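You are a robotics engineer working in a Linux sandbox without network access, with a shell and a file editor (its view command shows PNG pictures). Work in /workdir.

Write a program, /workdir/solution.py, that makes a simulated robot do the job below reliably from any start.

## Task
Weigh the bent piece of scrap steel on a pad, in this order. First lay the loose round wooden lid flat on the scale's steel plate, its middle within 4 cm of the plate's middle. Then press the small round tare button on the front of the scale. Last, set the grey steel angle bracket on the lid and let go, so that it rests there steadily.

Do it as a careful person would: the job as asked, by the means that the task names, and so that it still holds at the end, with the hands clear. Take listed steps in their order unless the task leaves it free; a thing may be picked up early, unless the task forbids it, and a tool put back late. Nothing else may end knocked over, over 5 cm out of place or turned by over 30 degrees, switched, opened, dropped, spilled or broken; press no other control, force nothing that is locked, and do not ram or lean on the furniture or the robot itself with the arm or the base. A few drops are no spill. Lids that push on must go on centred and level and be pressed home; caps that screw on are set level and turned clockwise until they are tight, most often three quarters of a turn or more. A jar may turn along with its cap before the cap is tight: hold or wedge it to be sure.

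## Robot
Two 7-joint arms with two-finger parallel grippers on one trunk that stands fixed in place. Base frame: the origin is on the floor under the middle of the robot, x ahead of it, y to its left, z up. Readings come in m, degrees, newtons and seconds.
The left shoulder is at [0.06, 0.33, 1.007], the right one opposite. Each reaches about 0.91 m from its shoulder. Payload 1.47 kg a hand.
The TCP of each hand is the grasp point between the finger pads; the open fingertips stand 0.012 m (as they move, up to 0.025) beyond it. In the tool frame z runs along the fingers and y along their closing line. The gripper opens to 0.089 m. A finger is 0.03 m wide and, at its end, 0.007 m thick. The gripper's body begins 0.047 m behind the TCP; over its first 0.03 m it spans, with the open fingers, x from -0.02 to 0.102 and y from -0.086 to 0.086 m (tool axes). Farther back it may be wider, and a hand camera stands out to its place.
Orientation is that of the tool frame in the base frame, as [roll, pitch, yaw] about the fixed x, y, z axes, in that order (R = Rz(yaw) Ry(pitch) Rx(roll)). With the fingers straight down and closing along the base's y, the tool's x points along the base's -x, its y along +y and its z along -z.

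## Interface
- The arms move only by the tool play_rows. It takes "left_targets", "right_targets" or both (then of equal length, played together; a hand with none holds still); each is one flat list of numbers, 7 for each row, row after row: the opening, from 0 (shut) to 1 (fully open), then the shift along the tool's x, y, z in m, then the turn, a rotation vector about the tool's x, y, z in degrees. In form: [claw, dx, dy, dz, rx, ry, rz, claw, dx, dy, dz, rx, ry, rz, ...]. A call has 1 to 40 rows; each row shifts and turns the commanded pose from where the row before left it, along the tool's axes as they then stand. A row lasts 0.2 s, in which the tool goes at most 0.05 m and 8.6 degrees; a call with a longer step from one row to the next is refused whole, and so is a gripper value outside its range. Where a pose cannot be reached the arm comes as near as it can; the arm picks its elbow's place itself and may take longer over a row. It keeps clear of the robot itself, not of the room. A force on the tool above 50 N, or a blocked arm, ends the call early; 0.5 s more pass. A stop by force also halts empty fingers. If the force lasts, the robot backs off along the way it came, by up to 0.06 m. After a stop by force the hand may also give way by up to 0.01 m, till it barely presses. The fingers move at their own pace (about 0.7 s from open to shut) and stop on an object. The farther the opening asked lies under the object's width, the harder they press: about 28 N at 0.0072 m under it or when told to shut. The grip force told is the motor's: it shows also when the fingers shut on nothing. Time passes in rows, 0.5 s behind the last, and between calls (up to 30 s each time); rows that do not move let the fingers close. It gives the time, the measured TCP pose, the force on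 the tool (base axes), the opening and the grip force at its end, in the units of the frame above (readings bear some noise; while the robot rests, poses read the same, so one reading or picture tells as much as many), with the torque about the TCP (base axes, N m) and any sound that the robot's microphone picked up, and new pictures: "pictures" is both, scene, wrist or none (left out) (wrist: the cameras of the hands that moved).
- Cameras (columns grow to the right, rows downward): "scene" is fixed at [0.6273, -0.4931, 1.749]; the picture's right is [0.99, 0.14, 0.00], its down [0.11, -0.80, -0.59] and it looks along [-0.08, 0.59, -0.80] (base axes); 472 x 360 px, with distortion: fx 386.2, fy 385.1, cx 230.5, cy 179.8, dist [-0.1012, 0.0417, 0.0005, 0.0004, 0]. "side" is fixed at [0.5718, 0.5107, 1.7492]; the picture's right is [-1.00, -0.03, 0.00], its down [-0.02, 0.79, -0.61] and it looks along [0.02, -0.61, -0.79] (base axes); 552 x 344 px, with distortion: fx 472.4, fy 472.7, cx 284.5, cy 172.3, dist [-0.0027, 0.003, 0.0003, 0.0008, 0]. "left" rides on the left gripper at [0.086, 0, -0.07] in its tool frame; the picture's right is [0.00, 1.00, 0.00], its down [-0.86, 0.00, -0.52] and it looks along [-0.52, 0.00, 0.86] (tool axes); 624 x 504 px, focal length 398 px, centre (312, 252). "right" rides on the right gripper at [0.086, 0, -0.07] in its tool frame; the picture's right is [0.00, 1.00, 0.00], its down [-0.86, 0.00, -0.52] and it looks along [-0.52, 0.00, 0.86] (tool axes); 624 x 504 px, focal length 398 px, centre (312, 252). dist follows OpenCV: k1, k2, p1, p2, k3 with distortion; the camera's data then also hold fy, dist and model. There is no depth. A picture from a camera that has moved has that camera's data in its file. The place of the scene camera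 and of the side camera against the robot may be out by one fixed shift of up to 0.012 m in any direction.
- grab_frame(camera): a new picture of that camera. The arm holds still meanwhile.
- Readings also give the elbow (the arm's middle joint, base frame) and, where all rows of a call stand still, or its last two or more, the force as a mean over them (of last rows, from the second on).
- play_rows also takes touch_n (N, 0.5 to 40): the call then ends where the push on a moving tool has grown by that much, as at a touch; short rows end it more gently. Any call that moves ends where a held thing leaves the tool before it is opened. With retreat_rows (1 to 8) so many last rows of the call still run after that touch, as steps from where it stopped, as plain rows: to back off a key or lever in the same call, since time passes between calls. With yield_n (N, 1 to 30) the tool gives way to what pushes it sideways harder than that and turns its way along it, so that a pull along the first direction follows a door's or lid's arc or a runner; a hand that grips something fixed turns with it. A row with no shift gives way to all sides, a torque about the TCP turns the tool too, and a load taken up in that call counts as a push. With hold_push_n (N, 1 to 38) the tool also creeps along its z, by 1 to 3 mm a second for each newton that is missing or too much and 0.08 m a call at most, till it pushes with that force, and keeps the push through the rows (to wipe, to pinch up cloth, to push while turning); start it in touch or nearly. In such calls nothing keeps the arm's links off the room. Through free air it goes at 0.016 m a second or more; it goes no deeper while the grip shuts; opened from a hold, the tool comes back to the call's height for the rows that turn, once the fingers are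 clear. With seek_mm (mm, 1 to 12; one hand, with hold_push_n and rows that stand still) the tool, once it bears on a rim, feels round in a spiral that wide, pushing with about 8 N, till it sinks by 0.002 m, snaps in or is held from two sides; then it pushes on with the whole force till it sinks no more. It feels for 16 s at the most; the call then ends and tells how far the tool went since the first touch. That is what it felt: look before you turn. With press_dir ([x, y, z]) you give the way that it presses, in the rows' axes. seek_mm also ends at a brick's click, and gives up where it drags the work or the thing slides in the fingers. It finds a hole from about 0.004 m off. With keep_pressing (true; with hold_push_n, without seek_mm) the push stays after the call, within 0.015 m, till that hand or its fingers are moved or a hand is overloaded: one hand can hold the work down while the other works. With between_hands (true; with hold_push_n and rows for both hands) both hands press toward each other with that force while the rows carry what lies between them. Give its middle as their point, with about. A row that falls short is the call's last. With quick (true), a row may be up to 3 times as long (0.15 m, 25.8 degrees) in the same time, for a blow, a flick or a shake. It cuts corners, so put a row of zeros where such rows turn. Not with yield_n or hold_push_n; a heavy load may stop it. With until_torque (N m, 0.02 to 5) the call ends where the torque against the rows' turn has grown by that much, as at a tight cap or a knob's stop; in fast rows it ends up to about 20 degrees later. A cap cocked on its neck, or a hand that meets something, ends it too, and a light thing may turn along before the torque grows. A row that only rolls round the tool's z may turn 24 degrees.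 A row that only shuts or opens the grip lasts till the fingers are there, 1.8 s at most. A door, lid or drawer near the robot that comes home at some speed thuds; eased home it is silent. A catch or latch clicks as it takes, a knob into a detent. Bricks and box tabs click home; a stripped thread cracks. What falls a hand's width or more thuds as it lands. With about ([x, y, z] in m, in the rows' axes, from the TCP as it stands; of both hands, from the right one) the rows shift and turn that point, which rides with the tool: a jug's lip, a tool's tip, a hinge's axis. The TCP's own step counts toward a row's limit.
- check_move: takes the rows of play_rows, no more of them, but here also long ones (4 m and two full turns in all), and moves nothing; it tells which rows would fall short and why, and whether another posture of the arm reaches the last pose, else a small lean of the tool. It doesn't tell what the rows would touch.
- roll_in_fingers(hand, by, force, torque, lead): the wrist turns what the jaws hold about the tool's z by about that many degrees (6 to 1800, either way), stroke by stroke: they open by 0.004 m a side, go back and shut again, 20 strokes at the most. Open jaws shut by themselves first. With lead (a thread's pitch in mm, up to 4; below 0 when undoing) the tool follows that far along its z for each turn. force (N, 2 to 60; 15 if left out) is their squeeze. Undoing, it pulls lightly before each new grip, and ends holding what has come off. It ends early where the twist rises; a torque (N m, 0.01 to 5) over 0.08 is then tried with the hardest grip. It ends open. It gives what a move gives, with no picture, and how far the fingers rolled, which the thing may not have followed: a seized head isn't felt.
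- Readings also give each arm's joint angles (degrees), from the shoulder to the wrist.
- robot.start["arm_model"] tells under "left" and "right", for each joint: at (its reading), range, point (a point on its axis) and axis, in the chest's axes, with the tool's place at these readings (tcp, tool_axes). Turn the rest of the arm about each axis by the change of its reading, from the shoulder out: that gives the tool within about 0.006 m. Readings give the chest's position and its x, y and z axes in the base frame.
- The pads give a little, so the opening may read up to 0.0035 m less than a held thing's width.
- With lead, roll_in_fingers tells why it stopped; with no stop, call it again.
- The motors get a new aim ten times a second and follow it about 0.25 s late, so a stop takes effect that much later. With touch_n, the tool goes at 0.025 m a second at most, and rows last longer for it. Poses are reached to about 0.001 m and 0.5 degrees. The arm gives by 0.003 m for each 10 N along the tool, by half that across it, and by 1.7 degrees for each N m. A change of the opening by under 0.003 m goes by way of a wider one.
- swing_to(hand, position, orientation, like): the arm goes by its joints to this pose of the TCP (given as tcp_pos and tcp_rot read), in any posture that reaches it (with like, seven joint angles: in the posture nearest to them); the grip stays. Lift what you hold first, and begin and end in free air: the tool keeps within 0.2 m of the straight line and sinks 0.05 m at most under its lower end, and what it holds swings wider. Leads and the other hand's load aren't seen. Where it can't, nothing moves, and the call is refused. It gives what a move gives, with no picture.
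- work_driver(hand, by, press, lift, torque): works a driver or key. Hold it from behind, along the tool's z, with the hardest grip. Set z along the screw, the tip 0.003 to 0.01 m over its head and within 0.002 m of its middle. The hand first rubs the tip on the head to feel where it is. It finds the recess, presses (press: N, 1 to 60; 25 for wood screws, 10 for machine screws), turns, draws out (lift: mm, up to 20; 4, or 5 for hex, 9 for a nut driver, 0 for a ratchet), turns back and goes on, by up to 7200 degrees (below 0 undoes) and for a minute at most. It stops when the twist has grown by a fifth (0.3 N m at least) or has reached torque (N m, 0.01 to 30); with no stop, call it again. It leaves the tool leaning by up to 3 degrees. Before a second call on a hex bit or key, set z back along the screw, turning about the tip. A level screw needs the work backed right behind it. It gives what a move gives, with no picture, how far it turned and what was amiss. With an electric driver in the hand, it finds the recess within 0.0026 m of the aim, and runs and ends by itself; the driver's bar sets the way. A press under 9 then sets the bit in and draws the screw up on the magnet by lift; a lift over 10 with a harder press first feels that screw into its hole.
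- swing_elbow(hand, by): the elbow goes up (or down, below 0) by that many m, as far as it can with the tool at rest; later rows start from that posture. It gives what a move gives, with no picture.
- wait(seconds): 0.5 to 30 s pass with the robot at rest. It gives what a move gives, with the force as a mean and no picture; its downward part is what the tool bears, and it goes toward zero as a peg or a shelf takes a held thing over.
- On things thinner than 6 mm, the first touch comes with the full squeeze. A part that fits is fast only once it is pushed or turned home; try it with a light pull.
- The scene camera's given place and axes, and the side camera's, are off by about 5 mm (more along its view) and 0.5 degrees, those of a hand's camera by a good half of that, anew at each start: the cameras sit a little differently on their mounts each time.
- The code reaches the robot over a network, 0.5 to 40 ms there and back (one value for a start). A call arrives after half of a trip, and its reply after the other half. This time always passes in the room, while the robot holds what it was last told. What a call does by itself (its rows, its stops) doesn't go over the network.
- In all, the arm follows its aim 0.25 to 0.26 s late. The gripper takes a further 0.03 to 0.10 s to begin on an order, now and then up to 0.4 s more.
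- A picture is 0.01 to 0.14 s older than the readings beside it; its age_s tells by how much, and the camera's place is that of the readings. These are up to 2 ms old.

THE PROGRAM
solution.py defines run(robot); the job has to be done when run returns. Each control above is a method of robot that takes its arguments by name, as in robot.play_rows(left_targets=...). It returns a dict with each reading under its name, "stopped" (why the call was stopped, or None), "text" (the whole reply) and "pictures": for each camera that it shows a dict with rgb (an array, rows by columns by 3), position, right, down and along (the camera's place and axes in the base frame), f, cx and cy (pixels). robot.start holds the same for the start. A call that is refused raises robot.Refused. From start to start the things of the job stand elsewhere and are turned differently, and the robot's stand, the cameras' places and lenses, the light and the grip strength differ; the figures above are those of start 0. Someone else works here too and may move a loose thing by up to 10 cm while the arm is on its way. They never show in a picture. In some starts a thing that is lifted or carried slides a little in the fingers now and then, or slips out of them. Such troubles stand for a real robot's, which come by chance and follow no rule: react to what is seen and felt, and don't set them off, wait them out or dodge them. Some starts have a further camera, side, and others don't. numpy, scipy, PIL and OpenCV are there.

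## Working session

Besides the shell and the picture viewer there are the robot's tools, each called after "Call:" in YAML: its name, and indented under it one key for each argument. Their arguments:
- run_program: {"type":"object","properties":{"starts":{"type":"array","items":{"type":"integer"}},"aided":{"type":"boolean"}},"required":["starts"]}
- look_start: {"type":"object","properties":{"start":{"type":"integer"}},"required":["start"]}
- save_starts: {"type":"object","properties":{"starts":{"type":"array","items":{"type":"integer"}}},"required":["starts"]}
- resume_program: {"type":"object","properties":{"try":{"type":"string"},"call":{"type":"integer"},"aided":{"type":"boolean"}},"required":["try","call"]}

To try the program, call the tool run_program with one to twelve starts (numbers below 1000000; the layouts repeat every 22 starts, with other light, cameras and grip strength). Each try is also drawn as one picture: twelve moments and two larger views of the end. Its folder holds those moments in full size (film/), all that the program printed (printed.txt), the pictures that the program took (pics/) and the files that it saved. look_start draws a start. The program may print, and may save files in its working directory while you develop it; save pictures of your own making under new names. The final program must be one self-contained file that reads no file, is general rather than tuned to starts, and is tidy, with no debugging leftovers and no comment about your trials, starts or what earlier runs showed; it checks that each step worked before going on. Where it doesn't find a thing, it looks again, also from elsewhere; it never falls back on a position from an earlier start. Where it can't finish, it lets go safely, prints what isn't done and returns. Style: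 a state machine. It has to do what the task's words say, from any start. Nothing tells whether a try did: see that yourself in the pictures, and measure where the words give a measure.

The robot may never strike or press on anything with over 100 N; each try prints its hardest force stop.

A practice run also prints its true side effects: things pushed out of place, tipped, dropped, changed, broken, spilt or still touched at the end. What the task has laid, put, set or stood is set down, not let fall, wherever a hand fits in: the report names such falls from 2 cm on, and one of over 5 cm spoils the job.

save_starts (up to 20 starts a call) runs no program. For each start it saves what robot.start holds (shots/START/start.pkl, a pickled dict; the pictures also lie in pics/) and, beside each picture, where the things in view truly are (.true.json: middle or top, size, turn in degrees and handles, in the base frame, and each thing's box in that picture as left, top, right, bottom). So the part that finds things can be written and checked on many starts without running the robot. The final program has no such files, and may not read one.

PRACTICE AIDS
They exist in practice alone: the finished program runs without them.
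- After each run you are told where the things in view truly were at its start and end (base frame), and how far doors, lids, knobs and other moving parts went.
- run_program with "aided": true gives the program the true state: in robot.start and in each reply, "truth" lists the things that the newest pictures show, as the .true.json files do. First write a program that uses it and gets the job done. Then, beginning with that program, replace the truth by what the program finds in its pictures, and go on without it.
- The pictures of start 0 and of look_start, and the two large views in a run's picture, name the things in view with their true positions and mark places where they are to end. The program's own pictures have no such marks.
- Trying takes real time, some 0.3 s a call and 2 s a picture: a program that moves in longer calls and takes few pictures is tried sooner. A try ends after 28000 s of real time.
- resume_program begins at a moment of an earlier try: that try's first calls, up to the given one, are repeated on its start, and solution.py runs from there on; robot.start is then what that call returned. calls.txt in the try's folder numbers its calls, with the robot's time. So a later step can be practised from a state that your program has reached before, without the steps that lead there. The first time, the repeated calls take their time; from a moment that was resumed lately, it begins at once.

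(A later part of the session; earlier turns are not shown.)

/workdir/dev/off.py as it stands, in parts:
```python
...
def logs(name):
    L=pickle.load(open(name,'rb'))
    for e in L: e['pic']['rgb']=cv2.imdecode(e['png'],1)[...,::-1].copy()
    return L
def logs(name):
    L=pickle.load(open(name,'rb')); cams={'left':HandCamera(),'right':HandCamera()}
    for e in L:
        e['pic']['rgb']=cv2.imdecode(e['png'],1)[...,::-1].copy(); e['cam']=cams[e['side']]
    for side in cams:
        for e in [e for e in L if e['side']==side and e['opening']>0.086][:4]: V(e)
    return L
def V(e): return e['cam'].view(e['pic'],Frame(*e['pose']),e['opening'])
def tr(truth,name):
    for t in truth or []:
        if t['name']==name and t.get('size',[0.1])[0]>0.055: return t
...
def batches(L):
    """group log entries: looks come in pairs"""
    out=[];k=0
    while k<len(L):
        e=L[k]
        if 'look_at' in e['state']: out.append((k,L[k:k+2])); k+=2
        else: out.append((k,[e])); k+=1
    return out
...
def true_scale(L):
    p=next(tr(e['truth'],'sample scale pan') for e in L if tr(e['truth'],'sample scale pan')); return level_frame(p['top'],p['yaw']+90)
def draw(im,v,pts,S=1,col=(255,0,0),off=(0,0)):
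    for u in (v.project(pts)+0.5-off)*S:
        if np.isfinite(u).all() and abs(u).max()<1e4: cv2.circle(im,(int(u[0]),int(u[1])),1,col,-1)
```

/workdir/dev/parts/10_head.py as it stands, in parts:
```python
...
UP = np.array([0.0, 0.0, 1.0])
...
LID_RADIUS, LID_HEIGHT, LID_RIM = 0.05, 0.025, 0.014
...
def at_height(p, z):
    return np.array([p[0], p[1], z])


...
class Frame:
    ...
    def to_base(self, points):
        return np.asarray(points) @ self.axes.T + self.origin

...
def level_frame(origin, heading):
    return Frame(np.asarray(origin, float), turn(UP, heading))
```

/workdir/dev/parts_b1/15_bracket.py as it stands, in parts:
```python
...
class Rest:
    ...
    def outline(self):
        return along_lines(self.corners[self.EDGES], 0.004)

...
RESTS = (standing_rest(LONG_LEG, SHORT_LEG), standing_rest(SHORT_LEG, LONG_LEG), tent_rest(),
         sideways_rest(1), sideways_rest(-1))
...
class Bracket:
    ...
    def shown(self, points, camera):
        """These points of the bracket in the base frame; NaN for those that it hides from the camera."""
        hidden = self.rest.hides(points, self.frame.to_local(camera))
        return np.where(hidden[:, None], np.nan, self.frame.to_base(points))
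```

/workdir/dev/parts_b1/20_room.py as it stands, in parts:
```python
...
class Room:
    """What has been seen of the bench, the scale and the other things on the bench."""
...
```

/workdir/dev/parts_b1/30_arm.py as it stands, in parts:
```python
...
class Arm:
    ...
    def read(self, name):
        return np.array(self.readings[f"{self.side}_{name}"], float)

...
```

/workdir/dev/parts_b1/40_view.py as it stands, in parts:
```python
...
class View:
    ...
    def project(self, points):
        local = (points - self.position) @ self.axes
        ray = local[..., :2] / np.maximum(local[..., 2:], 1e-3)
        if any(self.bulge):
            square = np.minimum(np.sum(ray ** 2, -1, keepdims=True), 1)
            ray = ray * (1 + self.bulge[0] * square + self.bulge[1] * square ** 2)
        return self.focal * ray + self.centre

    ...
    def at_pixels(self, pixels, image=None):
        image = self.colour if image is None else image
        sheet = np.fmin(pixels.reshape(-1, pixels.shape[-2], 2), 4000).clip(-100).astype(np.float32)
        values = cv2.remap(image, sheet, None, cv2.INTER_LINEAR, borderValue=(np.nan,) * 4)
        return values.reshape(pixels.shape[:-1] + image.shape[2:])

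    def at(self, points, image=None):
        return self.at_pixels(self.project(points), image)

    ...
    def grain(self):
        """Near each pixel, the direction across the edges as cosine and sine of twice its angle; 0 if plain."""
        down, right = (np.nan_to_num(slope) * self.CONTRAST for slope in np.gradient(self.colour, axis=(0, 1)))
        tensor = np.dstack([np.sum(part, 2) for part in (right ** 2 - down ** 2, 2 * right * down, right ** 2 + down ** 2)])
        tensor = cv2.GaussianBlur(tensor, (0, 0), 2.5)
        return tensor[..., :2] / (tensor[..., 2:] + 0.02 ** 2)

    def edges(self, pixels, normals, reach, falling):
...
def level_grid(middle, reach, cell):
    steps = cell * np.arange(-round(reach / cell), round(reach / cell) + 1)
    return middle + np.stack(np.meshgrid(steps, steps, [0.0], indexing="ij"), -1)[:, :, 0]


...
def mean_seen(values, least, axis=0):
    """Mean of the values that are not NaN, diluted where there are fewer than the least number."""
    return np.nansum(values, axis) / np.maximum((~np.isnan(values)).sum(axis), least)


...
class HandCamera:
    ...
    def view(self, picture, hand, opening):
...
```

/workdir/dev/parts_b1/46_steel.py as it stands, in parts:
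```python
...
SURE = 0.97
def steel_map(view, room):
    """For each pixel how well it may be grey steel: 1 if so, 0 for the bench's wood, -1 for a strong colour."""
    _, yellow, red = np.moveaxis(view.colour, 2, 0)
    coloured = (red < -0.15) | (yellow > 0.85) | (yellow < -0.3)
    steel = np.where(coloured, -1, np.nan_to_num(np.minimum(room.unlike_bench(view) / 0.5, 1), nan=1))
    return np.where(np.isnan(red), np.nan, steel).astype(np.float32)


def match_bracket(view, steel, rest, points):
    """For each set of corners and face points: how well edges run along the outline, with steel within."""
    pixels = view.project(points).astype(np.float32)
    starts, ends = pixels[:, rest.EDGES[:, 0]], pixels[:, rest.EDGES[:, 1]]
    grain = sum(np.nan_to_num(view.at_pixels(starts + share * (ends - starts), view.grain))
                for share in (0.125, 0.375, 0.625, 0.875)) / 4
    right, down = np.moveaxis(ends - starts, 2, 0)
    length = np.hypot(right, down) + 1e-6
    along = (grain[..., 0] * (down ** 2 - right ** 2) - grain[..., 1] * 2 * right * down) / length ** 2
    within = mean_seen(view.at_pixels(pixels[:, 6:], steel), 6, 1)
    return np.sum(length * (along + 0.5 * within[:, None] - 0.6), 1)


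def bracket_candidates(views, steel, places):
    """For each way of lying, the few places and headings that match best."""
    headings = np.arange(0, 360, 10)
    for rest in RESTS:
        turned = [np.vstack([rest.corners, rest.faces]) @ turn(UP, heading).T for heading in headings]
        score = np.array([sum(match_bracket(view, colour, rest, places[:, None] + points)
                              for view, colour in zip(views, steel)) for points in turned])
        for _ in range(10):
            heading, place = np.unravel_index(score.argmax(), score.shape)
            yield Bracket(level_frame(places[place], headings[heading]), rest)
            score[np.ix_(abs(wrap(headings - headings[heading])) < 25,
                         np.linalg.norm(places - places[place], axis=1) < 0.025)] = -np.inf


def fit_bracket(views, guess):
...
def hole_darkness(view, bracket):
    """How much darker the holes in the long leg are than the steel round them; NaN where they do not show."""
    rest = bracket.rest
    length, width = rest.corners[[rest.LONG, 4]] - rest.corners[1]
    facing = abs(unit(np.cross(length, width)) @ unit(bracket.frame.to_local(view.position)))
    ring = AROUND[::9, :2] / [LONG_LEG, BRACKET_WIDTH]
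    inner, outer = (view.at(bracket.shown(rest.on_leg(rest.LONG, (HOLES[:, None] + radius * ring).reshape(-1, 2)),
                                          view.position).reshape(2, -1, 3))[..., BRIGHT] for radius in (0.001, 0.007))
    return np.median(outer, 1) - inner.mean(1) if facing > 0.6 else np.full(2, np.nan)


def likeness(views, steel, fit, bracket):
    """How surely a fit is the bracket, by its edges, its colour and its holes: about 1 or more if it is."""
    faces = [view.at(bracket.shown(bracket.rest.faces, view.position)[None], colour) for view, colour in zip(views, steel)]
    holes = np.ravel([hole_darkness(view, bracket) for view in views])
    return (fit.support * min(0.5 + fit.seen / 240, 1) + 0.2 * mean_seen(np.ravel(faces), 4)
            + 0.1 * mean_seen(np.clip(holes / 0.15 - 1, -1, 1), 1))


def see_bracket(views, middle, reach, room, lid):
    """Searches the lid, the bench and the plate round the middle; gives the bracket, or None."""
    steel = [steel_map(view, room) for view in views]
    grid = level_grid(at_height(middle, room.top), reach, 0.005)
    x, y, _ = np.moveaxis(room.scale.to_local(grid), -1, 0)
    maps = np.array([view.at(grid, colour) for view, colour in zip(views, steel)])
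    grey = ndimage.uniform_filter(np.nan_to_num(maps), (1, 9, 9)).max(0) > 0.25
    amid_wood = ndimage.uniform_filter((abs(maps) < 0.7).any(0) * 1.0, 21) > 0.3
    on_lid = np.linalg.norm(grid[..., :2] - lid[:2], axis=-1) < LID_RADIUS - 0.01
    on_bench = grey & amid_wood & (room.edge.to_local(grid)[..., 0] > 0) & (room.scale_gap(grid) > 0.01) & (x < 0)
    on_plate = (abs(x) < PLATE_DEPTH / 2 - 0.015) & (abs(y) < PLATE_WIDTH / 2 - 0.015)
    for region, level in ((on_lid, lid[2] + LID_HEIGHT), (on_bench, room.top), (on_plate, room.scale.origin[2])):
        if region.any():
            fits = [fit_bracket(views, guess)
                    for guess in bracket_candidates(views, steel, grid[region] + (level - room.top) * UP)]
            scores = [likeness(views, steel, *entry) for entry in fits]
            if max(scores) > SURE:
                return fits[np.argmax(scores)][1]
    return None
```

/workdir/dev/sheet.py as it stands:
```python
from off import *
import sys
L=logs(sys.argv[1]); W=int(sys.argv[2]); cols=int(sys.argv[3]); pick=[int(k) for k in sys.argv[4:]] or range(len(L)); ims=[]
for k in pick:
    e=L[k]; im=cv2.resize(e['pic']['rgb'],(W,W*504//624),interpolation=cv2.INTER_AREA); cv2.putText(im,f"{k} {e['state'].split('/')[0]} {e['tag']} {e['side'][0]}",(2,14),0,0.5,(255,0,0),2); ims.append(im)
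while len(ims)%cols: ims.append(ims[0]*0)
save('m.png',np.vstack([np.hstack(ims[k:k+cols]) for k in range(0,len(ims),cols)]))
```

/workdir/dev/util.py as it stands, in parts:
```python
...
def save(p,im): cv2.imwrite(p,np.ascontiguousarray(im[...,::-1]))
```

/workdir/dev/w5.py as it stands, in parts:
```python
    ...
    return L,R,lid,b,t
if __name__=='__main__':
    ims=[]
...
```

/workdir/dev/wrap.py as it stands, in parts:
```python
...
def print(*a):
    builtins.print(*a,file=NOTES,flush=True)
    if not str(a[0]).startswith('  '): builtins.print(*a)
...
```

Call:
run_program:
  starts: [199,200,202,203,204,205]
  aided: true

```text
start 199: the program ran to its end; ended at 234 s after 156 calls; force stops 0; side effects: none; picture: runs/018_start199/film.png
truly, at the start (base frame, m): lid middle [0.46, -0.25, 0.913], turned 90.0 degrees; sample scale pan top [0.78, -0.03, 1.005], turned -90.0 degrees; sample scale tare button middle [0.616, -0.09, 0.964], slid to -0.0 (shut 0.0, open 0.002); steel angle bracket middle [0.486, 0.056, 0.922], turned -126.0 degrees; sponge middle [0.44, -0.1, 0.916]; batch ticket middle [0.45, -0.4, 0.9], turned -94.0 degrees
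truly, at the end (base frame, m): lid middle [0.778, -0.025, 1.018], turned 88.0 degrees; sample scale pan top [0.78, -0.03, 1.005], turned -90.0 degrees; sample scale tare button middle [0.616, -0.09, 0.964], slid to -0.0 (shut 0.0, open 0.002); steel angle bracket middle [0.777, -0.025, 1.053], turned 88.0 degrees; lid middle [0.62, -0.64, 1.09], turned -180.0 degrees
truly, parts that move: sample scale tare button slides from 0 (shut) to 2 (open) mm: -0 at the start, -0 to 1.5 on the way, -0 at the end; spray bottle trigger turns from 0 (shut) to 20 (open) degrees: -0 at the start, -0 to -0 on the way, -0 at the end; left sample bench drawer slides from 0 (shut) to 415 (open) mm: 0 at the start, 0 to 0 on the way, 0 at the end
Done: the lid is on the plate, the scale is tared and the bracket rests on the lid.
cpu 33 mount [0.84, 1.0]

start 200: the program ran to its end; ended at 285 s after 180 calls; force stops 0; side effects: none; picture: runs/018_start200/film.png
truly, at the start (base frame, m): lid middle [0.46, -0.15, 0.913], turned 90.0 degrees; sample scale pan top [0.78, 0.07, 1.005], turned -90.0 degrees; sample scale tare button middle [0.616, 0.01, 0.964], slid to -0.0 (shut 0.0, open 0.002); steel angle bracket middle [0.362, -0.044, 0.922], turned -103.0 degrees; sponge middle [0.44, 0.0, 0.916]; batch ticket middle [0.45, -0.3, 0.9], turned -94.0 degrees; rubber stamp middle [0.68, -0.22, 0.939], turned -90.0 degrees; ink pad middle [0.66, -0.36, 0.908], turned -90.0 degrees
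truly, at the end (base frame, m): lid middle [0.781, 0.069, 1.018], turned 87.0 degrees; sample scale pan top [0.78, 0.07, 1.005], turned -90.0 degrees; sample scale tare button middle [0.616, 0.01, 0.964], slid to -0.0 (shut 0.0, open 0.002); steel angle bracket middle [0.782, 0.068, 1.053], turned -111.0 degrees; lid middle [0.62, -0.54, 1.09], turned -180.0 degrees
truly, parts that move: sample scale tare button slides from 0 (shut) to 2 (open) mm: -0 at the start, -0 to 2 on the way, -0 at the end; spray bottle trigger turns from 0 (shut) to 20 (open) degrees: -0 at the start, -0 to -0 on the way, -0 at the end; left sample bench drawer slides from 0 (shut) to 415 (open) mm: 0 at the start, 0 to 0 on the way, 0 at the end
Done: the lid is on the plate, the scale is tared and the bracket rests on the lid.
cpu 56 mount [1.0, 1.0]

start 202: the program ran to its end; ended at 236 s after 158 calls; force stops 0; side effects: none; picture: runs/018_start202/film.png
truly, at the start (base frame, m): lid middle [0.51, -0.2, 0.913], turned 90.0 degrees; sample scale pan top [0.83, 0.02, 1.005], turned -90.0 degrees; sample scale tare button middle [0.666, -0.04, 0.964], slid to -0.0 (shut 0.0, open 0.002); steel angle bracket middle [0.507, 0.172, 0.922], turned -81.0 degrees; sponge middle [0.49, -0.05, 0.916]
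truly, at the end (base frame, m): lid middle [0.831, 0.024, 1.018], turned 80.0 degrees; sample scale pan top [0.83, 0.02, 1.005], turned -90.0 degrees; sample scale tare button middle [0.666, -0.04, 0.964], slid to -0.0 (shut 0.0, open 0.002); steel angle bracket middle [0.832, 0.024, 1.053], turned -111.0 degrees
truly, parts that move: sample scale tare button slides from 0 (shut) to 2 (open) mm: -0 at the start, -0 to 1.7 on the way, -0 at the end; spray bottle trigger turns from 0 (shut) to 20 (open) degrees: -0 at the start, -0 to -0 on the way, -0 at the end; left sample bench drawer slides from 0 (shut) to 415 (open) mm: 0 at the start, 0 to 0 on the way, 0 at the end
Done: the lid is on the plate, the scale is tared and the bracket rests on the lid.
cpu 30 mount [1.0, 1.0]

start 203: the program ran to its end; ended at 233 s after 157 calls; force stops 0; side effects: none; picture: runs/018_start203/film.png
truly, at the start (base frame, m): lid middle [0.51, -0.2, 0.913], turned 90.0 degrees; sample scale pan top [0.83, 0.02, 1.005], turned -90.0 degrees; sample scale tare button middle [0.666, -0.04, 0.964], slid to -0.0 (shut 0.0, open 0.002); steel angle bracket middle [0.523, 0.115, 0.922], turned -5.0 degrees; sponge middle [0.49, -0.05, 0.916]; batch ticket middle [0.5, -0.35, 0.9], turned -94.0 degrees
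truly, at the end (base frame, m): lid middle [0.828, 0.02, 1.018], turned 89.0 degrees; sample scale pan top [0.83, 0.02, 1.005], turned -90.0 degrees; sample scale tare button middle [0.666, -0.04, 0.964], slid to -0.0 (shut 0.0, open 0.002); steel angle bracket middle [0.829, 0.02, 1.053], turned -112.0 degrees
truly, parts that move: sample scale tare button slides from 0 (shut) to 2 (open) mm: -0 at the start, -0 to 1.5 on the way, -0 at the end; spray bottle trigger turns from 0 (shut) to 20 (open) degrees: -0 at the start, -0 to -0 on the way, -0 at the end; left sample bench drawer slides from 0 (shut) to 415 (open) mm: 0 at the start, 0 to 0 on the way, 0 at the end; top tool cabinet drawer slides from 0 (shut) to 375 (open) mm: 0 at the start, 0 to 0 on the way, 0 at the end
Done: the lid is on the plate, the scale is tared and the bracket rests on the lid.
cpu 30 mount [1.0, 1.0]

start 204: the program ran to its end; ended at 246 s after 162 calls; force stops 0; side effects: none; picture: runs/018_start204/film.png
truly, at the start (base frame, m): lid middle [0.46, -0.25, 0.913], turned 90.0 degrees; sample scale pan top [0.78, -0.03, 1.005], turned -90.0 degrees; sample scale tare button middle [0.616, -0.09, 0.964], slid to -0.0 (shut 0.0, open 0.002); steel angle bracket middle [0.494, 0.007, 0.922], turned 43.0 degrees; sponge middle [0.44, -0.1, 0.916]; batch ticket middle [0.45, -0.4, 0.9], turned -94.0 degrees
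truly, at the end (base frame, m): lid middle [0.779, -0.025, 1.018], turned 87.0 degrees; sample scale pan top [0.78, -0.03, 1.005], turned -90.0 degrees; sample scale tare button middle [0.616, -0.09, 0.964], slid to -0.0 (shut 0.0, open 0.002); steel angle bracket middle [0.779, -0.025, 1.053], turned 88.0 degrees; lid middle [0.62, -0.64, 1.09], turned -180.0 degrees
truly, parts that move: sample scale tare button slides from 0 (shut) to 2 (open) mm: -0 at the start, -0 to 1.4 on the way, -0 at the end; spray bottle trigger turns from 0 (shut) to 20 (open) degrees: -0 at the start, -0 to -0 on the way, -0 at the end; left sample bench drawer slides from 0 (shut) to 415 (open) mm: 0 at the start, 0 to 0 on the way, 0 at the end
Done: the lid is on the plate, the scale is tared and the bracket rests on the lid.
cpu 33 mount [0.87, 1.0]

start 205: the program ran to its end; ended at 237 s after 159 calls; force stops 0; side effects: none; picture: runs/018_start205/film.png
truly, at the start (base frame, m): lid middle [0.31, -0.1, 0.913], turned 90.0 degrees; sample scale pan top [0.63, 0.12, 1.005], turned -90.0 degrees; sample scale tare button middle [0.466, 0.06, 0.964], slid to -0.0 (shut 0.0, open 0.002); steel angle bracket middle [0.255, 0.166, 0.922], turned -162.0 degrees; sponge middle [0.29, 0.05, 0.916]; sample scale middle [0.61, 0.12, 1.11], turned -90.0 degrees; batch ticket middle [0.3, -0.25, 0.9], turned -94.0 degrees; rubber stamp middle [0.53, -0.17, 0.939], turned -90.0 degrees
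truly, at the end (base frame, m): lid middle [0.626, 0.123, 1.018], turned 88.0 degrees; sample scale pan top [0.63, 0.12, 1.005], turned -90.0 degrees; sample scale tare button middle [0.466, 0.06, 0.964], slid to -0.0 (shut 0.0, open 0.002); steel angle bracket middle [0.628, 0.123, 1.053], turned 104.0 degrees; lid middle [0.47, -0.49, 1.09], turned -180.0 degrees; measuring jug middle [0.33, -0.67, 0.972], turned -70.0 degrees; deionised water jug middle [0.47, -0.49, 0.999], turned -180.0 degrees
truly, parts that move: sample scale tare button slides from 0 (shut) to 2 (open) mm: -0 at the start, -0 to 1.5 on the way, -0 at the end; spray bottle trigger turns from 0 (shut) to 20 (open) degrees: -0 at the start, -0 to -0 on the way, -0 at the end; left sample bench drawer slides from 0 (shut) to 415 (open) mm: 0 at the start, 0 to 0 on the way, 0 at the end
Done: the lid is on the plate, the scale is tared and the bracket rests on the lid.
cpu 35 mount [1.0, 1.0]
```

```bash
cd /workdir/runs; grep -h "pressed" 018_start*/notes.txt; cut -c1-200 018_start200/notes.txt; grep -n "touch_n" 018_start204/spy.txt | cut -c1-420 | tail -6
```

```text
  tare pressed t=160.0 right o=0.0001 F=[-1.  -0.6  2.3] err=[0. 0. 0.] ['heard: click']
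  tare pressed t=161.6 right o=0.0001 F=[-1.5 -0.7  2.9] err=[0. 0. 0.] 
  tare pressed t=196.6 left o=0.0001 F=[-2.  -0.6  2.3] err=[0. 0. 0.] ['heard: click']
  tare pressed t=197.9 left o=0.0001 F=[-4.3  0.7  4.9] err=[-2. -0.  3.] 
  tare pressed t=164.9 left o=0.0 F=[-0.6  0.2  3. ] err=[0. 0. 0.] ['heard: click']
  tare pressed t=166.6 left o=0.0 F=[-0.9  0.4  2.2] err=[0. 0. 0.] 
  tare pressed t=163.2 left o=0.0 F=[-0.7  0.1  1.2] err=[0. 0. 0.] ['heard: click']
  tare pressed t=165.0 left o=0.0 F=[-1.3  0.6  2.2] err=[0. 0. 0.] 
  tare pressed t=174.1 right o=0.0 F=[-1.6 -0.4  2. ] err=[0. 0. 0.] ['heard: click']
  tare pressed t=175.5 right o=0.0 F=[-0.8 -0.1  1.7] err=[0. 0. 0.] 
  tare pressed t=163.1 right o=0.0 F=[-1.1 -0.1  1.6] err=[0. 0. 0.] ['heard: click']
  tare pressed t=164.9 right o=0.0 F=[-1.3 -0.7  1.6] err=[0. 0. 0.] 
  survey/look_at/enter n=193 best=0.2 tilt=31 w=None t=10.6 right o=0.0888 F=[-0.3  0.4 -0.3] err=[-0.  0. -0.] 
  find_scale/look_at/enter n=353 best=0.3 tilt=31 w=None t=19.6 right o=0.0888 F=[-0.6  0.4 -0.4] err=[ 0. -1.  1.] 
  find_scale/search/look_at/enter n=510 best=0.2 tilt=31 w=None t=28.9 right o=0.0888 F=[-0.1  0.6 -0.2] err=[ 0. -0.  0.] 
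  find_scale/search/see_bracket BRK None true ([0.362, -0.044, 0.922], -103.0, 0) t=33.4 right o=0.0888 F=[ 0.4 -0.1  1. ] err=[-1.  0. -0.] 
  find_scale/search/look_at/enter n=430 best=0.1 tilt=31 w=None t=41.9 right o=0.0888 F=[-0.3 -0.5 -0.3] err=[-0. -0. -0.] 
  find_scale/search/see_bracket BRK None true ([0.362, -0.044, 0.922], -103.0, 0) t=46.3 right o=0.0888 F=[1.  0.  0.2] err=[0. 0. 0.] 
  find_scale/search/look_at/enter n=209 best=0.6 tilt=46 w=None t=59.1 left o=0.0886 F=[ 0.   0.2 -0.6] err=[ 0.  0. -0.] 
  find_scale/search/see_bracket BRK None true ([0.362, -0.044, 0.922], -103.0, 0) t=63.5 left o=0.0886 F=[-0.3 -0.3  0.6] err=[-0. -0. -0.] 
  find_lid/search/look_at/enter n=522 best=0.1 tilt=31 w=None t=72.2 left o=0.0886 F=[ 0.3 -0.5  0.5] err=[ 1.  1. -0.] 
  find_lid/search/see_lid LID [ 0.4595 -0.1504  0.8996] true [0.46, -0.15, 0.913] tilt 0 edge 0.1294 t=76.3 left o=0.0886 F=[-0.6 -0.1  0.1] err=[-0. -0.  0.] 
  slide_lid_to_edge/slide_lid/enter n=368 best=0.3 tilt=0 w=None t=85.0 right o=0.0888 F=[ 0.8  0.  -0.3] err=[-0.  0. -1.] 
  slide_lid_to_edge/slide_lid/check_lid lid check 72 1.00 [-0. -1. -1.] t=86.0 right o=0.0888 F=[-0.3 -0.6 -0.4] err=[ 0.  0. -0.] 
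  slide_lid_to_edge/slide_lid/check_lid lid check 55 0.95 [ 1.  1. -0.] t=88.8 right o=0.0502 F=[0.4 0.3 0.6] err=[ 0.  0. -0.] 
  slide_lid_to_edge/slide_lid on lid t=94.2 right o=0.0203 F=[-1.  -0.4  0.5] err=[0. 0. 0.] 
  slide_lid_to_edge/slide_lid slid t=101.1 right o=0.0203 F=[ 1.2 -0.3 -0.1] err=[0. 0. 0.] 
  find_lid/search/look_at/enter n=558 best=0.2 tilt=31 w=None t=105.1 right o=0.0203 F=[ 0.9 -0.8  0.1] err=[ 0.  1. -0.] 
  find_lid/search/see_lid LID [ 0.3552 -0.1503  0.9025] true [0.356, -0.15, 0.913] tilt 0 edge 0.025 t=111.3 right o=0.0888 F=[-0.5  0.5  0.4] err=[-1. -1.  0.] 
  pinch_lid/enter n=58 best=0.6 tilt=90 w=None t=116.5 right o=0.0888 F=[ 0.2  0.2 -0.1] err=[ 0.  1. -0.] 
  pinch_lid/check_lid lid check 72 1.00 [-0.  2.  1.] t=119.5 right o=0.0497 F=[ 0.4 -1.  -0.6] err=[ 0.  1. -1.] 
  pinch_lid stand_off t=121.1 right o=0.0497 F=[ 0.7 -0.4  0.2] err=[ 0.  0. -1.] 
  pinch_lid felt edge t=124.9 right o=0.0497 F=[-1.9  0.3 -0.3] err=[0. 0. 0.] 
  pinch_lid pinched t=127.6 right o=0.0253 F=[ 0.8  0.1 -0.8] err=[ 0. -0.  0.] 
  lay_lid lifted t=131.5 right o=0.0253 F=[-0.6 -0.2  0.3] err=[ 0. -1.  1.] 
  lay_lid over t=135.8 right o=0.0253 F=[-0.9 -0.7  0.1] err=[ 0. -2.  1.] 
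  lay_lid laid t=138.5 right o=0.0253 F=[0.4 0.  0.8] err=[0. 0. 0.] 
  find_lid/search/look_at/enter n=261 best=0.3 tilt=31 w=None t=153.2 left o=0.0886 F=[0.6 0.3 0.1] err=[-1.  1.  0.] 
  find_lid/search/see_lid LID [0.6837 0.0976 1.0032] true [0.684, 0.099, 1.018] tilt 0 edge 0.3531 t=158.1 left o=0.0886 F=[-0.7  0.  -0.2] err=[ 0. -0. -0.] 
  centre_lid/slide_lid/enter n=132 best=0.5 tilt=45 w=None t=160.3 left o=0.0886 F=[-0.1  0.2 -0.1] err=[ 0.  0. -1.] 
  centre_lid/slide_lid/check_lid lid check 72 1.00 [ 1.  1. -1.] t=161.3 left o=0.0886 F=[-0.2  0.8 -0.6] err=[0. 0. 0.] 
  centre_lid/slide_lid/check_lid lid check 27 1.00 [ 1.  1. -1.] t=164.3 left o=0.0497 F=[ 0.6  0.3 -0.8] err=[ 0. -0. -0.] 
  centre_lid/slide_lid on lid t=169.8 left o=0.0201 F=[ 0.8 -0.4  0.6] err=[0. 0. 0.] 
  centre_lid/slide_lid slid t=176.4 left o=0.0201 F=[-0.1 -0.3  0.5] err=[0. 0. 0.] 
  find_lid/search/look_at/enter n=182 best=0.3 tilt=46 w=None t=179.7 left o=0.0201 F=[0.2 0.3 0.9] err=[ 0.  0. -0.] 
  find_lid/search/see_lid LID [0.7813 0.0685 1.0038] true [0.781, 0.069, 1.018] tilt 0 edge 0.4508 t=185.7 left o=0.0887 F=[ 0.2 -0.3 -0.5] err=[-0. -0. -0.] 
  tare/enter n=474 best=0.2 tilt=31 w=None t=188.1 left o=0.0887 F=[ 0.1  0.1 -0.4] err=[-1.  1. -0.] 
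  tare pressed t=196.6 left o=0.0001 F=[-2.  -0.6  2.3] err=[0. 0. 0.] ['heard: click']
  tare pressed t=197.9 left o=0.0001 F=[-4.3  0.7  4.9] err=[-2. -0.  3.] 
  find_bracket/search/look_at/enter n=510 best=0.2 tilt=31 w=None t=204.0 left o=0.0001 F=[-0.2 -0.4  0.6] err=[ 0. -1.  0.] 
  find_bracket/search/see_bracket BRK None true ([0.362, -0.044, 0.922], -103.0, 0) t=211.0 left o=0.0888 F=[0.8 0.2 0.1] err=[ 0.  0. -0.] 
  find_bracket/search/look_at/enter n=423 best=0.2 tilt=31 w=None t=217.8 left o=0.0888 F=[-0.6 -0.4  0.3] err=[ 0. -0. -0.] 
  find_bracket/search/see_bracket BRK (array([ 0.3617, -0.0448,  0.8998]), -102, 0) true ([0.362, -0.044, 0.922], -103.0, 0) t=222.3 left o=0.0888 F=[-0.2 -0.6  0.5] err=[-0. -1.  0.] 
  pick_bracket/enter n=392 best=0.2 tilt=30 w=0.002 t=234.8 left o=0.0888 F=[-0.9 -0.7  0.4] err=[-0. -0. -0.] 
  pick_bracket/check_bracket bracket check 82 0.88 [0. 1. 0.] 0.5 t=235.8 left o=0.0888 F=[-0.2  0.2  0.1] err=[-0. -0. -0.] 
  pick_bracket/check_bracket bracket check 68 0.93 [0. 0. 0.] 2.4 t=239.6 left o=0.0502 F=[ 0.2  0.2 -0.6] err=[ 0.  0. -0.] 
  pick_bracket gripped t=248.9 left o=0.0024 F=[ 0.7  0.  -0.2] err=[ 0.  0. -0.] 
  set_bracket lifted t=251.4 left o=0.0024 F=[ 0.5 -0.3 -1.2] err=[ 0.  1. -0.] 
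  set_bracket/check_lid lid check 54 0.96 [ 0.  1. -2.] t=256.3 left o=0.0024 F=[ 0.7 -1.1 -0.7] err=[-0.  0. -0.] 
  set_bracket placed t=259.9 left o=0.0024 F=[0.5 0.3 0.9] err=[0. 0. 0.] 
  find_bracket/search/look_at/enter n=190 best=0.7 tilt=51 w=None t=268.1 left o=0.0323 F=[-0.9  0.1 -0.1] err=[0. 0. 1.] 
  find_bracket/search/see_bracket BRK (array([0.7824, 0.0676, 1.0298]), -112, 0) true ([0.782, 0.068, 1.053], -111.0, 0) t=274.1 left o=0.089 F=[-0.7 -0.4 -0.1] err=[ 0. -1.  0.] 
  check/check_bracket bracket check 80 0.93 [-0. -0.  0.] -0.6 t=279.2 left o=0.089 F=[ 0.9 -0.1  1.1] err=[ 0. -1.  0.] 
  check/check_lid lid check 72 1.00 [ 1.  0. -1.] t=280.3 left o=0.089 F=[ 0.1 -0.5 -0.2] err=[ 0. -1.  0.] 
Done: the lid is on the plate, the scale is tared and the bracket rests on the lid.
cpu 56 mount [1.0, 1.0]
75:play_rows {'left_targets': 13, 'touch_n': 2.5} -> 112.5 [0.6347, 0.002, 1.0346] 0.0252 [41.2, 11.1, -10.0, 115.1, -156.4, 28.2, -103.7] ["stopped in row 10 (left hand): the force on the tool changed by as much as was asked; the commanded pose now lies on the row's line, as far along as the tool got"]
99:play_rows {'right_targets': 15, 'touch_n': 2} -> 147.0 [0.6866, -0.0041, 1.0588] 0.0201 [27.4, 17.6, 0.1, 100.1, 1.1, 17.2, -1.3] ["stopped in row 10 (right hand): the force on the tool changed by as much as was asked; the commanded pose now lies on the row's line, as far along as the tool got"]
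118:play_rows {'right_targets': 10, 'touch_n': 5} -> 174.1 [0.6047, -0.0892, 0.9858] 0.0 [13.9, 7.2, 13.1, 115.7, -27.8, 32.4, 46.3] ['heard: click', "stopped in row 8 (right hand): the force on the tool changed by as much as was asked; the commanded pose now lies on the row's line, as far along as the tool got"]
119:play_rows {'right_targets': 4, 'touch_n': 6} -> 175.5 [0.6048, -0.0892, 0.9857] 0.0 [13.9, 7.2, 13.1, 115.7, -27.9, 32.4, 46.3] ["stopped in row 4 (right hand): the force on the tool changed by as much as was asked; the commanded pose now lies on the row's line, as far along as the tool got"]
137:play_rows {'right_targets': 24, 'touch_n': 3} -> 208.1 [0.5085, 0.0312, 0.9374] 0.0297 [51.1, 27.5, 4.7, 92.5, -47.3, 77.3, 119.7] []
144:play_rows {'right_targets': 14, 'touch_n': 2.5} -> 221.7 [0.7721, 0.0043, 1.0676] 0.0027 [25.6, 39.2, 6.7, 62.5, -38.5, 44.3, 51.2] ["stopped in row 10 (right hand): the force on the tool changed by as much as was asked; the commanded pose now lies on the row's line, as far along as the tool got"]
```

```bash
cd /workdir/dev; for d in ../runs/018_start*; do cp $d/log.pkl data/$(basename $d | sed 's/.*start/s/').pkl; done; ls data | tr '\n' ' '; python3 sheet.py data/s200.pkl 400 4 4 5 6 7 8 9 23 24 25 26 27 28
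```

```text
011_start2.pkl 012_start110.pkl 012_start111.pkl 012_start112.pkl 012_start113.pkl 012_start114.pkl 012_start115.pkl 012_start116.pkl 012_start117.pkl 012_start118.pkl 012_start119.pkl 012_start120.pkl 016_start121.pkl 016_start122.pkl 016_start123.pkl 016_start124.pkl 016_start125.pkl 016_start126.pkl 016_start127.pkl 016_start128.pkl 016_start129.pkl 016_start130.pkl 016_start131.pkl 016_start141.pkl s199.pkl s200.pkl s202.pkl s203.pkl s204.pkl s205.pkl 
```

View /workdir/dev/m.png

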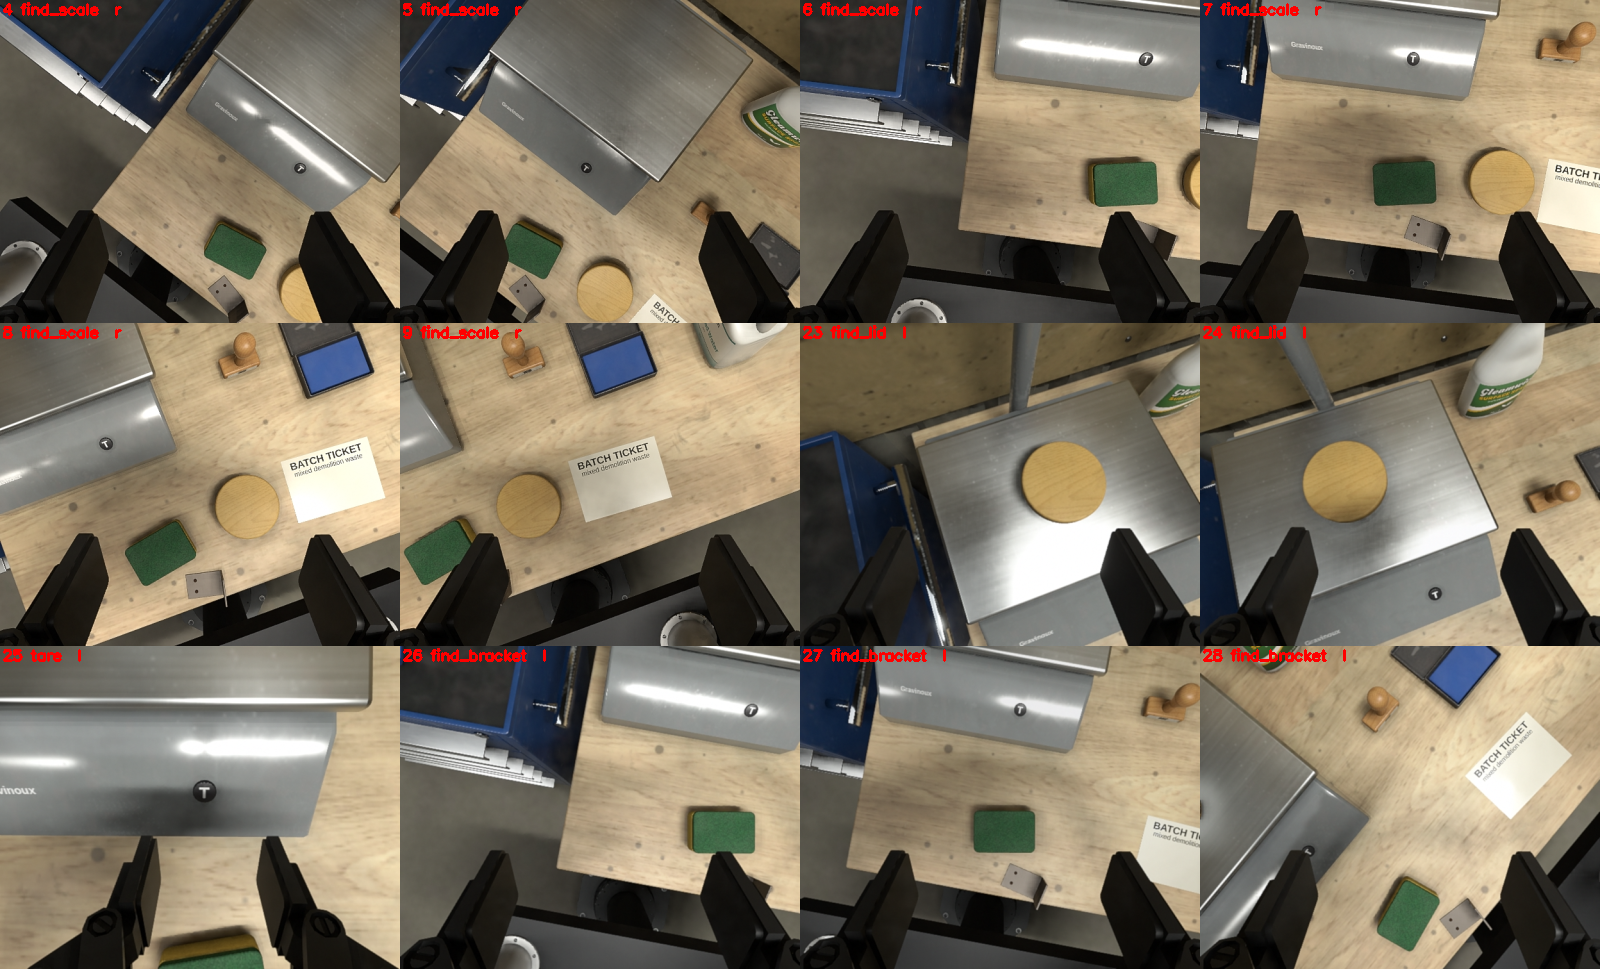

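```bash
cd /workdir/dev; python3 - <<'E'
p='parts/46_steel.py'; s=open(p).read()
a=s.index('    for region, level in ((on_lid')
s=s[:a]+'''    best = 0.0, None
    for region, level in ((on_lid, lid[2] + LID_HEIGHT), (on_bench, room.top), (on_plate, room.scale.origin[2])):
        if region.any() and best[0] < SURE:
            for guess in bracket_candidates(views, steel, grid[region] + (level - room.top) * UP):
                fit, bracket = fit_bracket(views, guess)
                best = max(best, (likeness(views, steel, fit, bracket), bracket), key=lambda entry: entry[0])
    return best
'''
s=s.replace('"""Searches the lid, the bench and the plate round the middle; gives the bracket, or None."""','"""Searches the lid, the bench and the plate round the middle; gives the best likeness and what has it."""')
open(p,'w').write(s)
E
cat > x1.py <<'E'
from off import *
import sys
def room_for(L):
    sc=true_scale(L); room=Room(level_frame(sc.to_base([-0.45,-0.22,-0.105]),sc.heading)); room.scale=sc; return room
def aim(es,z):
    p=np.mean([e['pic']['position'] for e in es],0); d=np.array(es[0]['pic']['along']); return p+d*(z-p[2])/d[2]
if __name__=='__main__':
  for f in sys.argv[1:]:
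    L=logs(f); room=room_for(L)
    for k,es in batches(L):
        if len(es)==2 and 'search' in es[0]['state'] and not es[0]['state'].startswith('find_lid'):
            lid=next(tr(e['truth'],'lid') for e in L[k::-1] if tr(e['truth'],'lid')); b=next(tr(e['truth'],'steel angle bracket') for e in L[k+1::-1] if tr(e['truth'],'steel angle bracket'))
            lid=np.array(lid['centre'])-[0,0,.0125]
            t=time.time(); sc,br=see_bracket([V(e) for e in es],aim(es,0.9 if b['centre'][2]<1 else 1.03),0.25,room,lid)
            print(f[5:-4],k,round(sc,2),br and (((br.frame.origin-b['centre'])[:2]*1000).round(),RESTS.index(br.rest)),round(time.time()-t,1))
E
python3 x1.py data/s200.pkl data/s205.pkl data/s202.pkl
```

```text
s200 6 0.79 (array([ 84., 313.]), 4) 5.7
s200 8 0.78 (array([321., -26.]), 1) 7.1
s200 10 0.79 (array([120., -94.]), 0) 7.2
s200 26 0.72 (array([324.,  65.]), 4) 5.0
s200 28 1.24 (array([-0., -1.]), 0) 4.0
s200 33 1.29 (array([ 0., -0.]), 0) 1.5
s205 6 1.24 (array([-2., -0.]), 0) 4.9
s205 22 1.14 (array([ 1., -0.]), 0) 3.3
s205 27 1.28 (array([-1., -1.]), 0) 1.5
s202 6 1.15 (array([ 0., -1.]), 0) 4.8
s202 22 1.2 (array([ 1., -1.]), 0) 3.8
s202 27 1.26 (array([ 1., -0.]), 0) 2.2
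```

```bash
cd /workdir/dev; cat > x2.py <<'E'
from x1 import *
L=logs(sys.argv[1]); room=room_for(L); ims=[]
for k in map(int,sys.argv[2:]):
    es=L[k:k+2]; views=[V(e) for e in es]; steel=[steel_map(v,room) for v in views]
    b=next(tr(e['truth'],'steel angle bracket') for e in L[k+1::-1] if tr(e['truth'],'steel angle bracket'))
    g=Bracket(level_frame(at_height(b['centre'],b['centre'][2]-0.0225),b['yaw']),RESTS[0]); fit,br=fit_bracket(views,g)
    middle=aim(es,0.9); grid = level_grid(at_height(g.frame.origin, room.top), 0.1, 0.005)
    maps = np.array([view.at(grid, colour) for view, colour in zip(views, steel)])
    print(k,fit.seen,fit.support,likeness(views,steel,fit,br),(br.frame.origin-g.frame.origin).round(4),'off',(g.frame.origin-middle).round(2),'grey',ndimage.uniform_filter(np.nan_to_num(maps), (1, 9, 9)).max(0)[20,20],'amid',ndimage.uniform_filter((abs(maps) < 0.7).any(0) * 1.0, 21)[20,20])
    for e,v,st in zip(es,views,steel):
        c=v.project(g.frame.origin).astype(int); o=np.clip(c-60,0,[504,384]); 
        im=cv2.resize(e['pic']['rgb'][o[1]:o[1]+120,o[0]:o[0]+120],None,fx=3,fy=3); draw(im,v,br.shown(br.rest.outline[0],v.position),3,off=o)
        m=cv2.resize((np.nan_to_num(st,nan=-1)[o[1]:o[1]+120,o[0]:o[0]+120]*127+127).astype(np.uint8),None,fx=3,fy=3)
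        ims.append(np.vstack([im,np.dstack([m]*3)]))
save('m.png',np.hstack(ims))
E
python3 x2.py data/s200.pkl 6 8 26
```

```text
6 82 0.975609756097561 1.121138211382114 [-0.0013 -0.0003  0.    ] off [-0.1  -0.14 -0.  ] grey 0.9196262 amid 0.48072562358276677
8 88 0.9659090909090909 1.1312208731413445 [-0.0022 -0.0013  0.    ] off [-0.12  0.14 -0.  ] grey 0.898604 amid 0.5215419501133787
26 82 0.975609756097561 1.121138211382114 [-0.0004 -0.      0.    ] off [-0.1  -0.14 -0.  ] grey 0.90401924 amid 0.5102040816326534
```

View /workdir/dev/m.png

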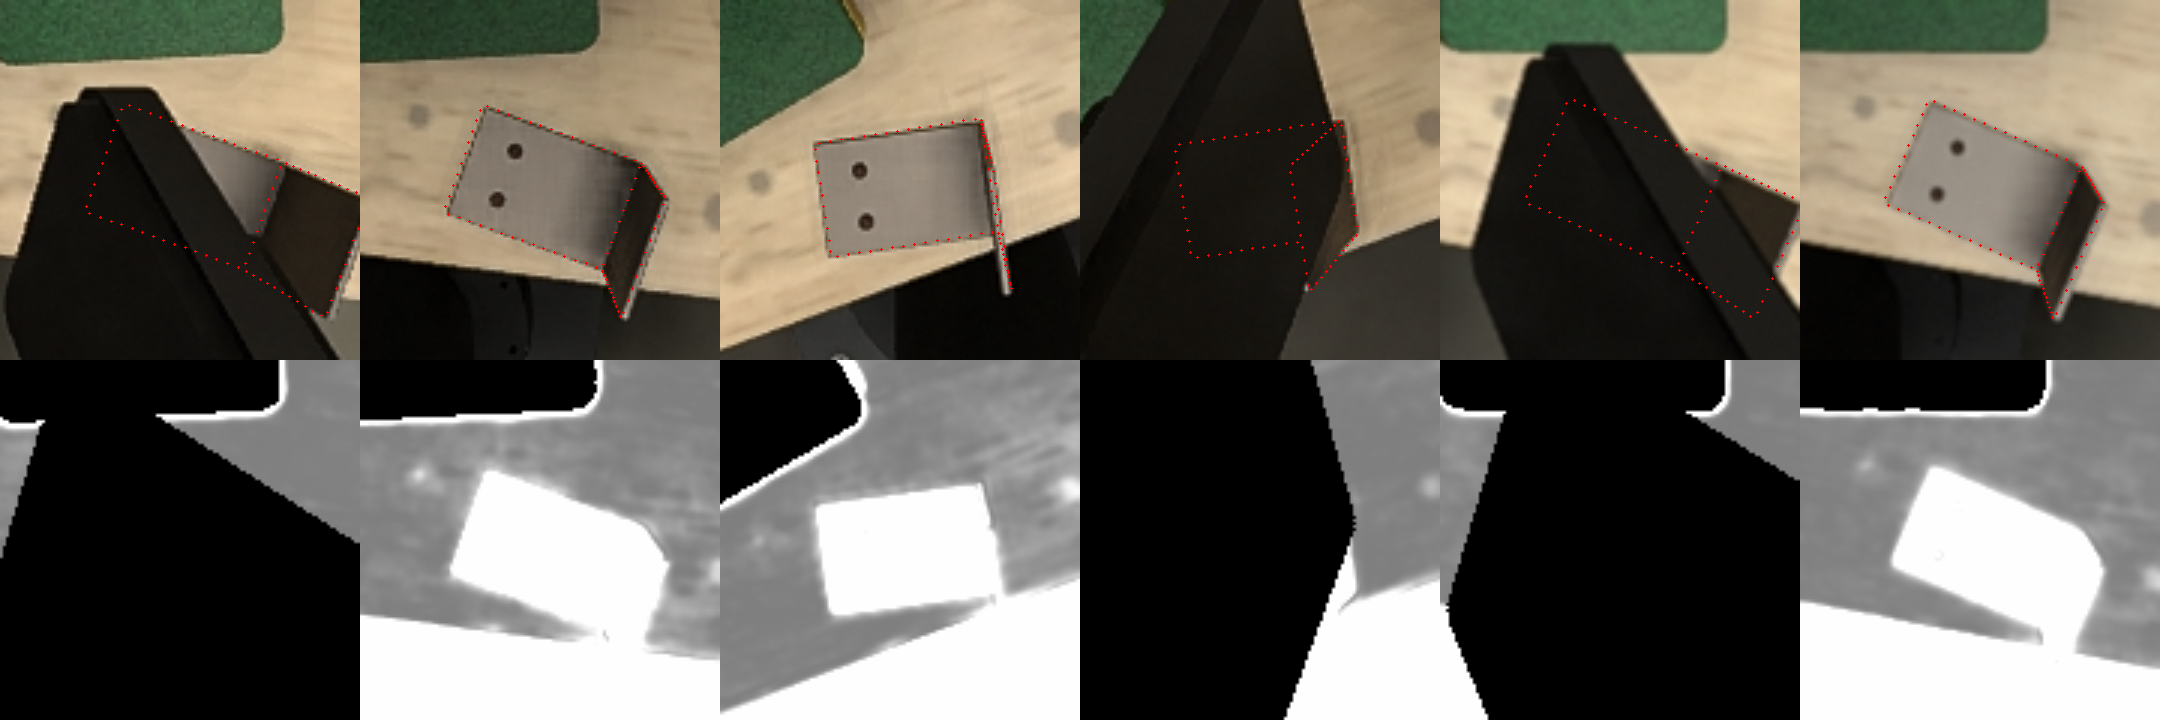

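```bash
cd /workdir/dev; python3 - <<'E'
p='parts/46_steel.py'; s=open(p).read()
a=s.index('    grain = sum(np.nan_to_num'); b=s.index('def bracket_candidates')
s=s[:a]+'''    grain = np.array([view.at_pixels(starts + share * (ends - starts), view.grain)
                      for share in (0.125, 0.375, 0.625, 0.875)])
    right, down = np.moveaxis(ends - starts, 2, 0)
    length = np.hypot(right, down) + 1e-6
    along = (grain[..., 0] * (down ** 2 - right ** 2) - grain[..., 1] * 2 * right * down) / length ** 2
    within = mean_seen(view.at_pixels(pixels[:, 6:], steel), 6, 1)
    return np.sum(length * mean_seen(along + 0.5 * within[:, None] - 0.6, 4), 1)


'''+s[b:]
open(p,'w').write(s)
E
grep -n "nan_to_num(slope)" parts/40_view.py
python3 - <<'E'
p='/workdir/dev/parts/40_view.py'; s=open(p).read()
s=s.replace('''        return tensor[..., :2] / (tensor[..., 2:] + 0.02 ** 2)
''','''        return np.where(np.isnan(self.colour[..., :1]), np.nan, tensor[..., :2] / (tensor[..., 2:] + 0.02 ** 2))
''')
open(p,'w').write(s)
E
python3 x1.py data/s200.pkl; cat w7.py | head -40
```

```text
67:        down, right = (np.nan_to_num(slope) * self.CONTRAST for slope in np.gradient(self.colour, axis=(0, 1)))
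s200 6 1.12 (array([-1., -0.]), 0) 4.4
s200 8 1.07 (array([-2., -0.]), 0) 5.6
s200 10 0.78 (array([128., -93.]), 1) 7.5
s200 26 1.02 (array([-0., -0.]), 0) 3.6
s200 28 1.24 (array([-0., -1.]), 0) 4.3
s200 33 1.29 (array([ 0., -0.]), 0) 1.7
from w5 import *
import off
G=globals(); lk=likeness; REC=[]
def spy(views,steel,fit,b):
    q=lk(views,steel,fit,b); REC.append((q,fit,b)); return q
off.likeness=spy; off.SURE=9
for f in FILES[int(sys.argv[1])::2]:
    L=logs(f); vs=[V(e) for e in L[:4]]
    T=np.array(tr(L[0]['truth'],'lid')['centre']); T[2]=0.9
    lid=see_lid(vs[:2],T+0.01,0.2,(0.905,)); R=Room(see_edge(vs[:2],lid))
    R.scale=see_scale(vs[2:4],true_scale(L).to_base([-0.2,0,0]),R.edge); R.map_clutter(vs[:2],[lid_body(lid)])
    o=f[-7:-4]; BT=None
    for k,B in batches(L):
        st=B[0]['state'].split('/')[0]
        if not(st=='find_bracket' or (st=='survey') or k==18): continue
        T=next((tr(b['truth'],'steel angle bracket') for b in B if tr(b['truth'],'steel angle bracket')),None)
        BT=T or BT or next(tr(e['truth'],'steel angle bracket') for e in L if tr(e['truth'],'steel angle bracket'))
        c=np.array(BT['centre'])-0.0225*UP; vv=[V(b) for b in B]; REC.clear(); t=time.time()
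        mid=np.mean([v.position+v.axes[:,2]*(0.9-v.position[2])/v.axes[2,2] for v in vv],0)
        l=R.scale.origin if k>17 and 'find_bracket' in str([e['state'] for e in L]) else lid
        see_bracket(vv,c if k>20 else mid,0.2 if k>4 else 0.25,R,l)
        ok=lambda b:b.rest is RESTS[0] and np.linalg.norm(b.frame.origin-c)<0.008 and abs(wrap(b.frame.heading-BT['yaw']))<8
        g=max([r[0] for r in REC if ok(r[2])],default=0); w=max([r for r in REC if not ok(r[2])],key=lambda r:r[0])
        o+=' | %d %.2f %.2f%s'%(k,g,w[0],'' if w[0]<0.9 or w[0]<g-0.15 else '(r%d d%.0f z%.2f n%d)'%(RESTS.index(w[2].rest),np.linalg.norm((w[2].frame.origin-c)[:2])*1000,w[2].frame.origin[2],w[1].seen))
    print(o,'%.1fs'%(time.time()-t),flush=True)
```

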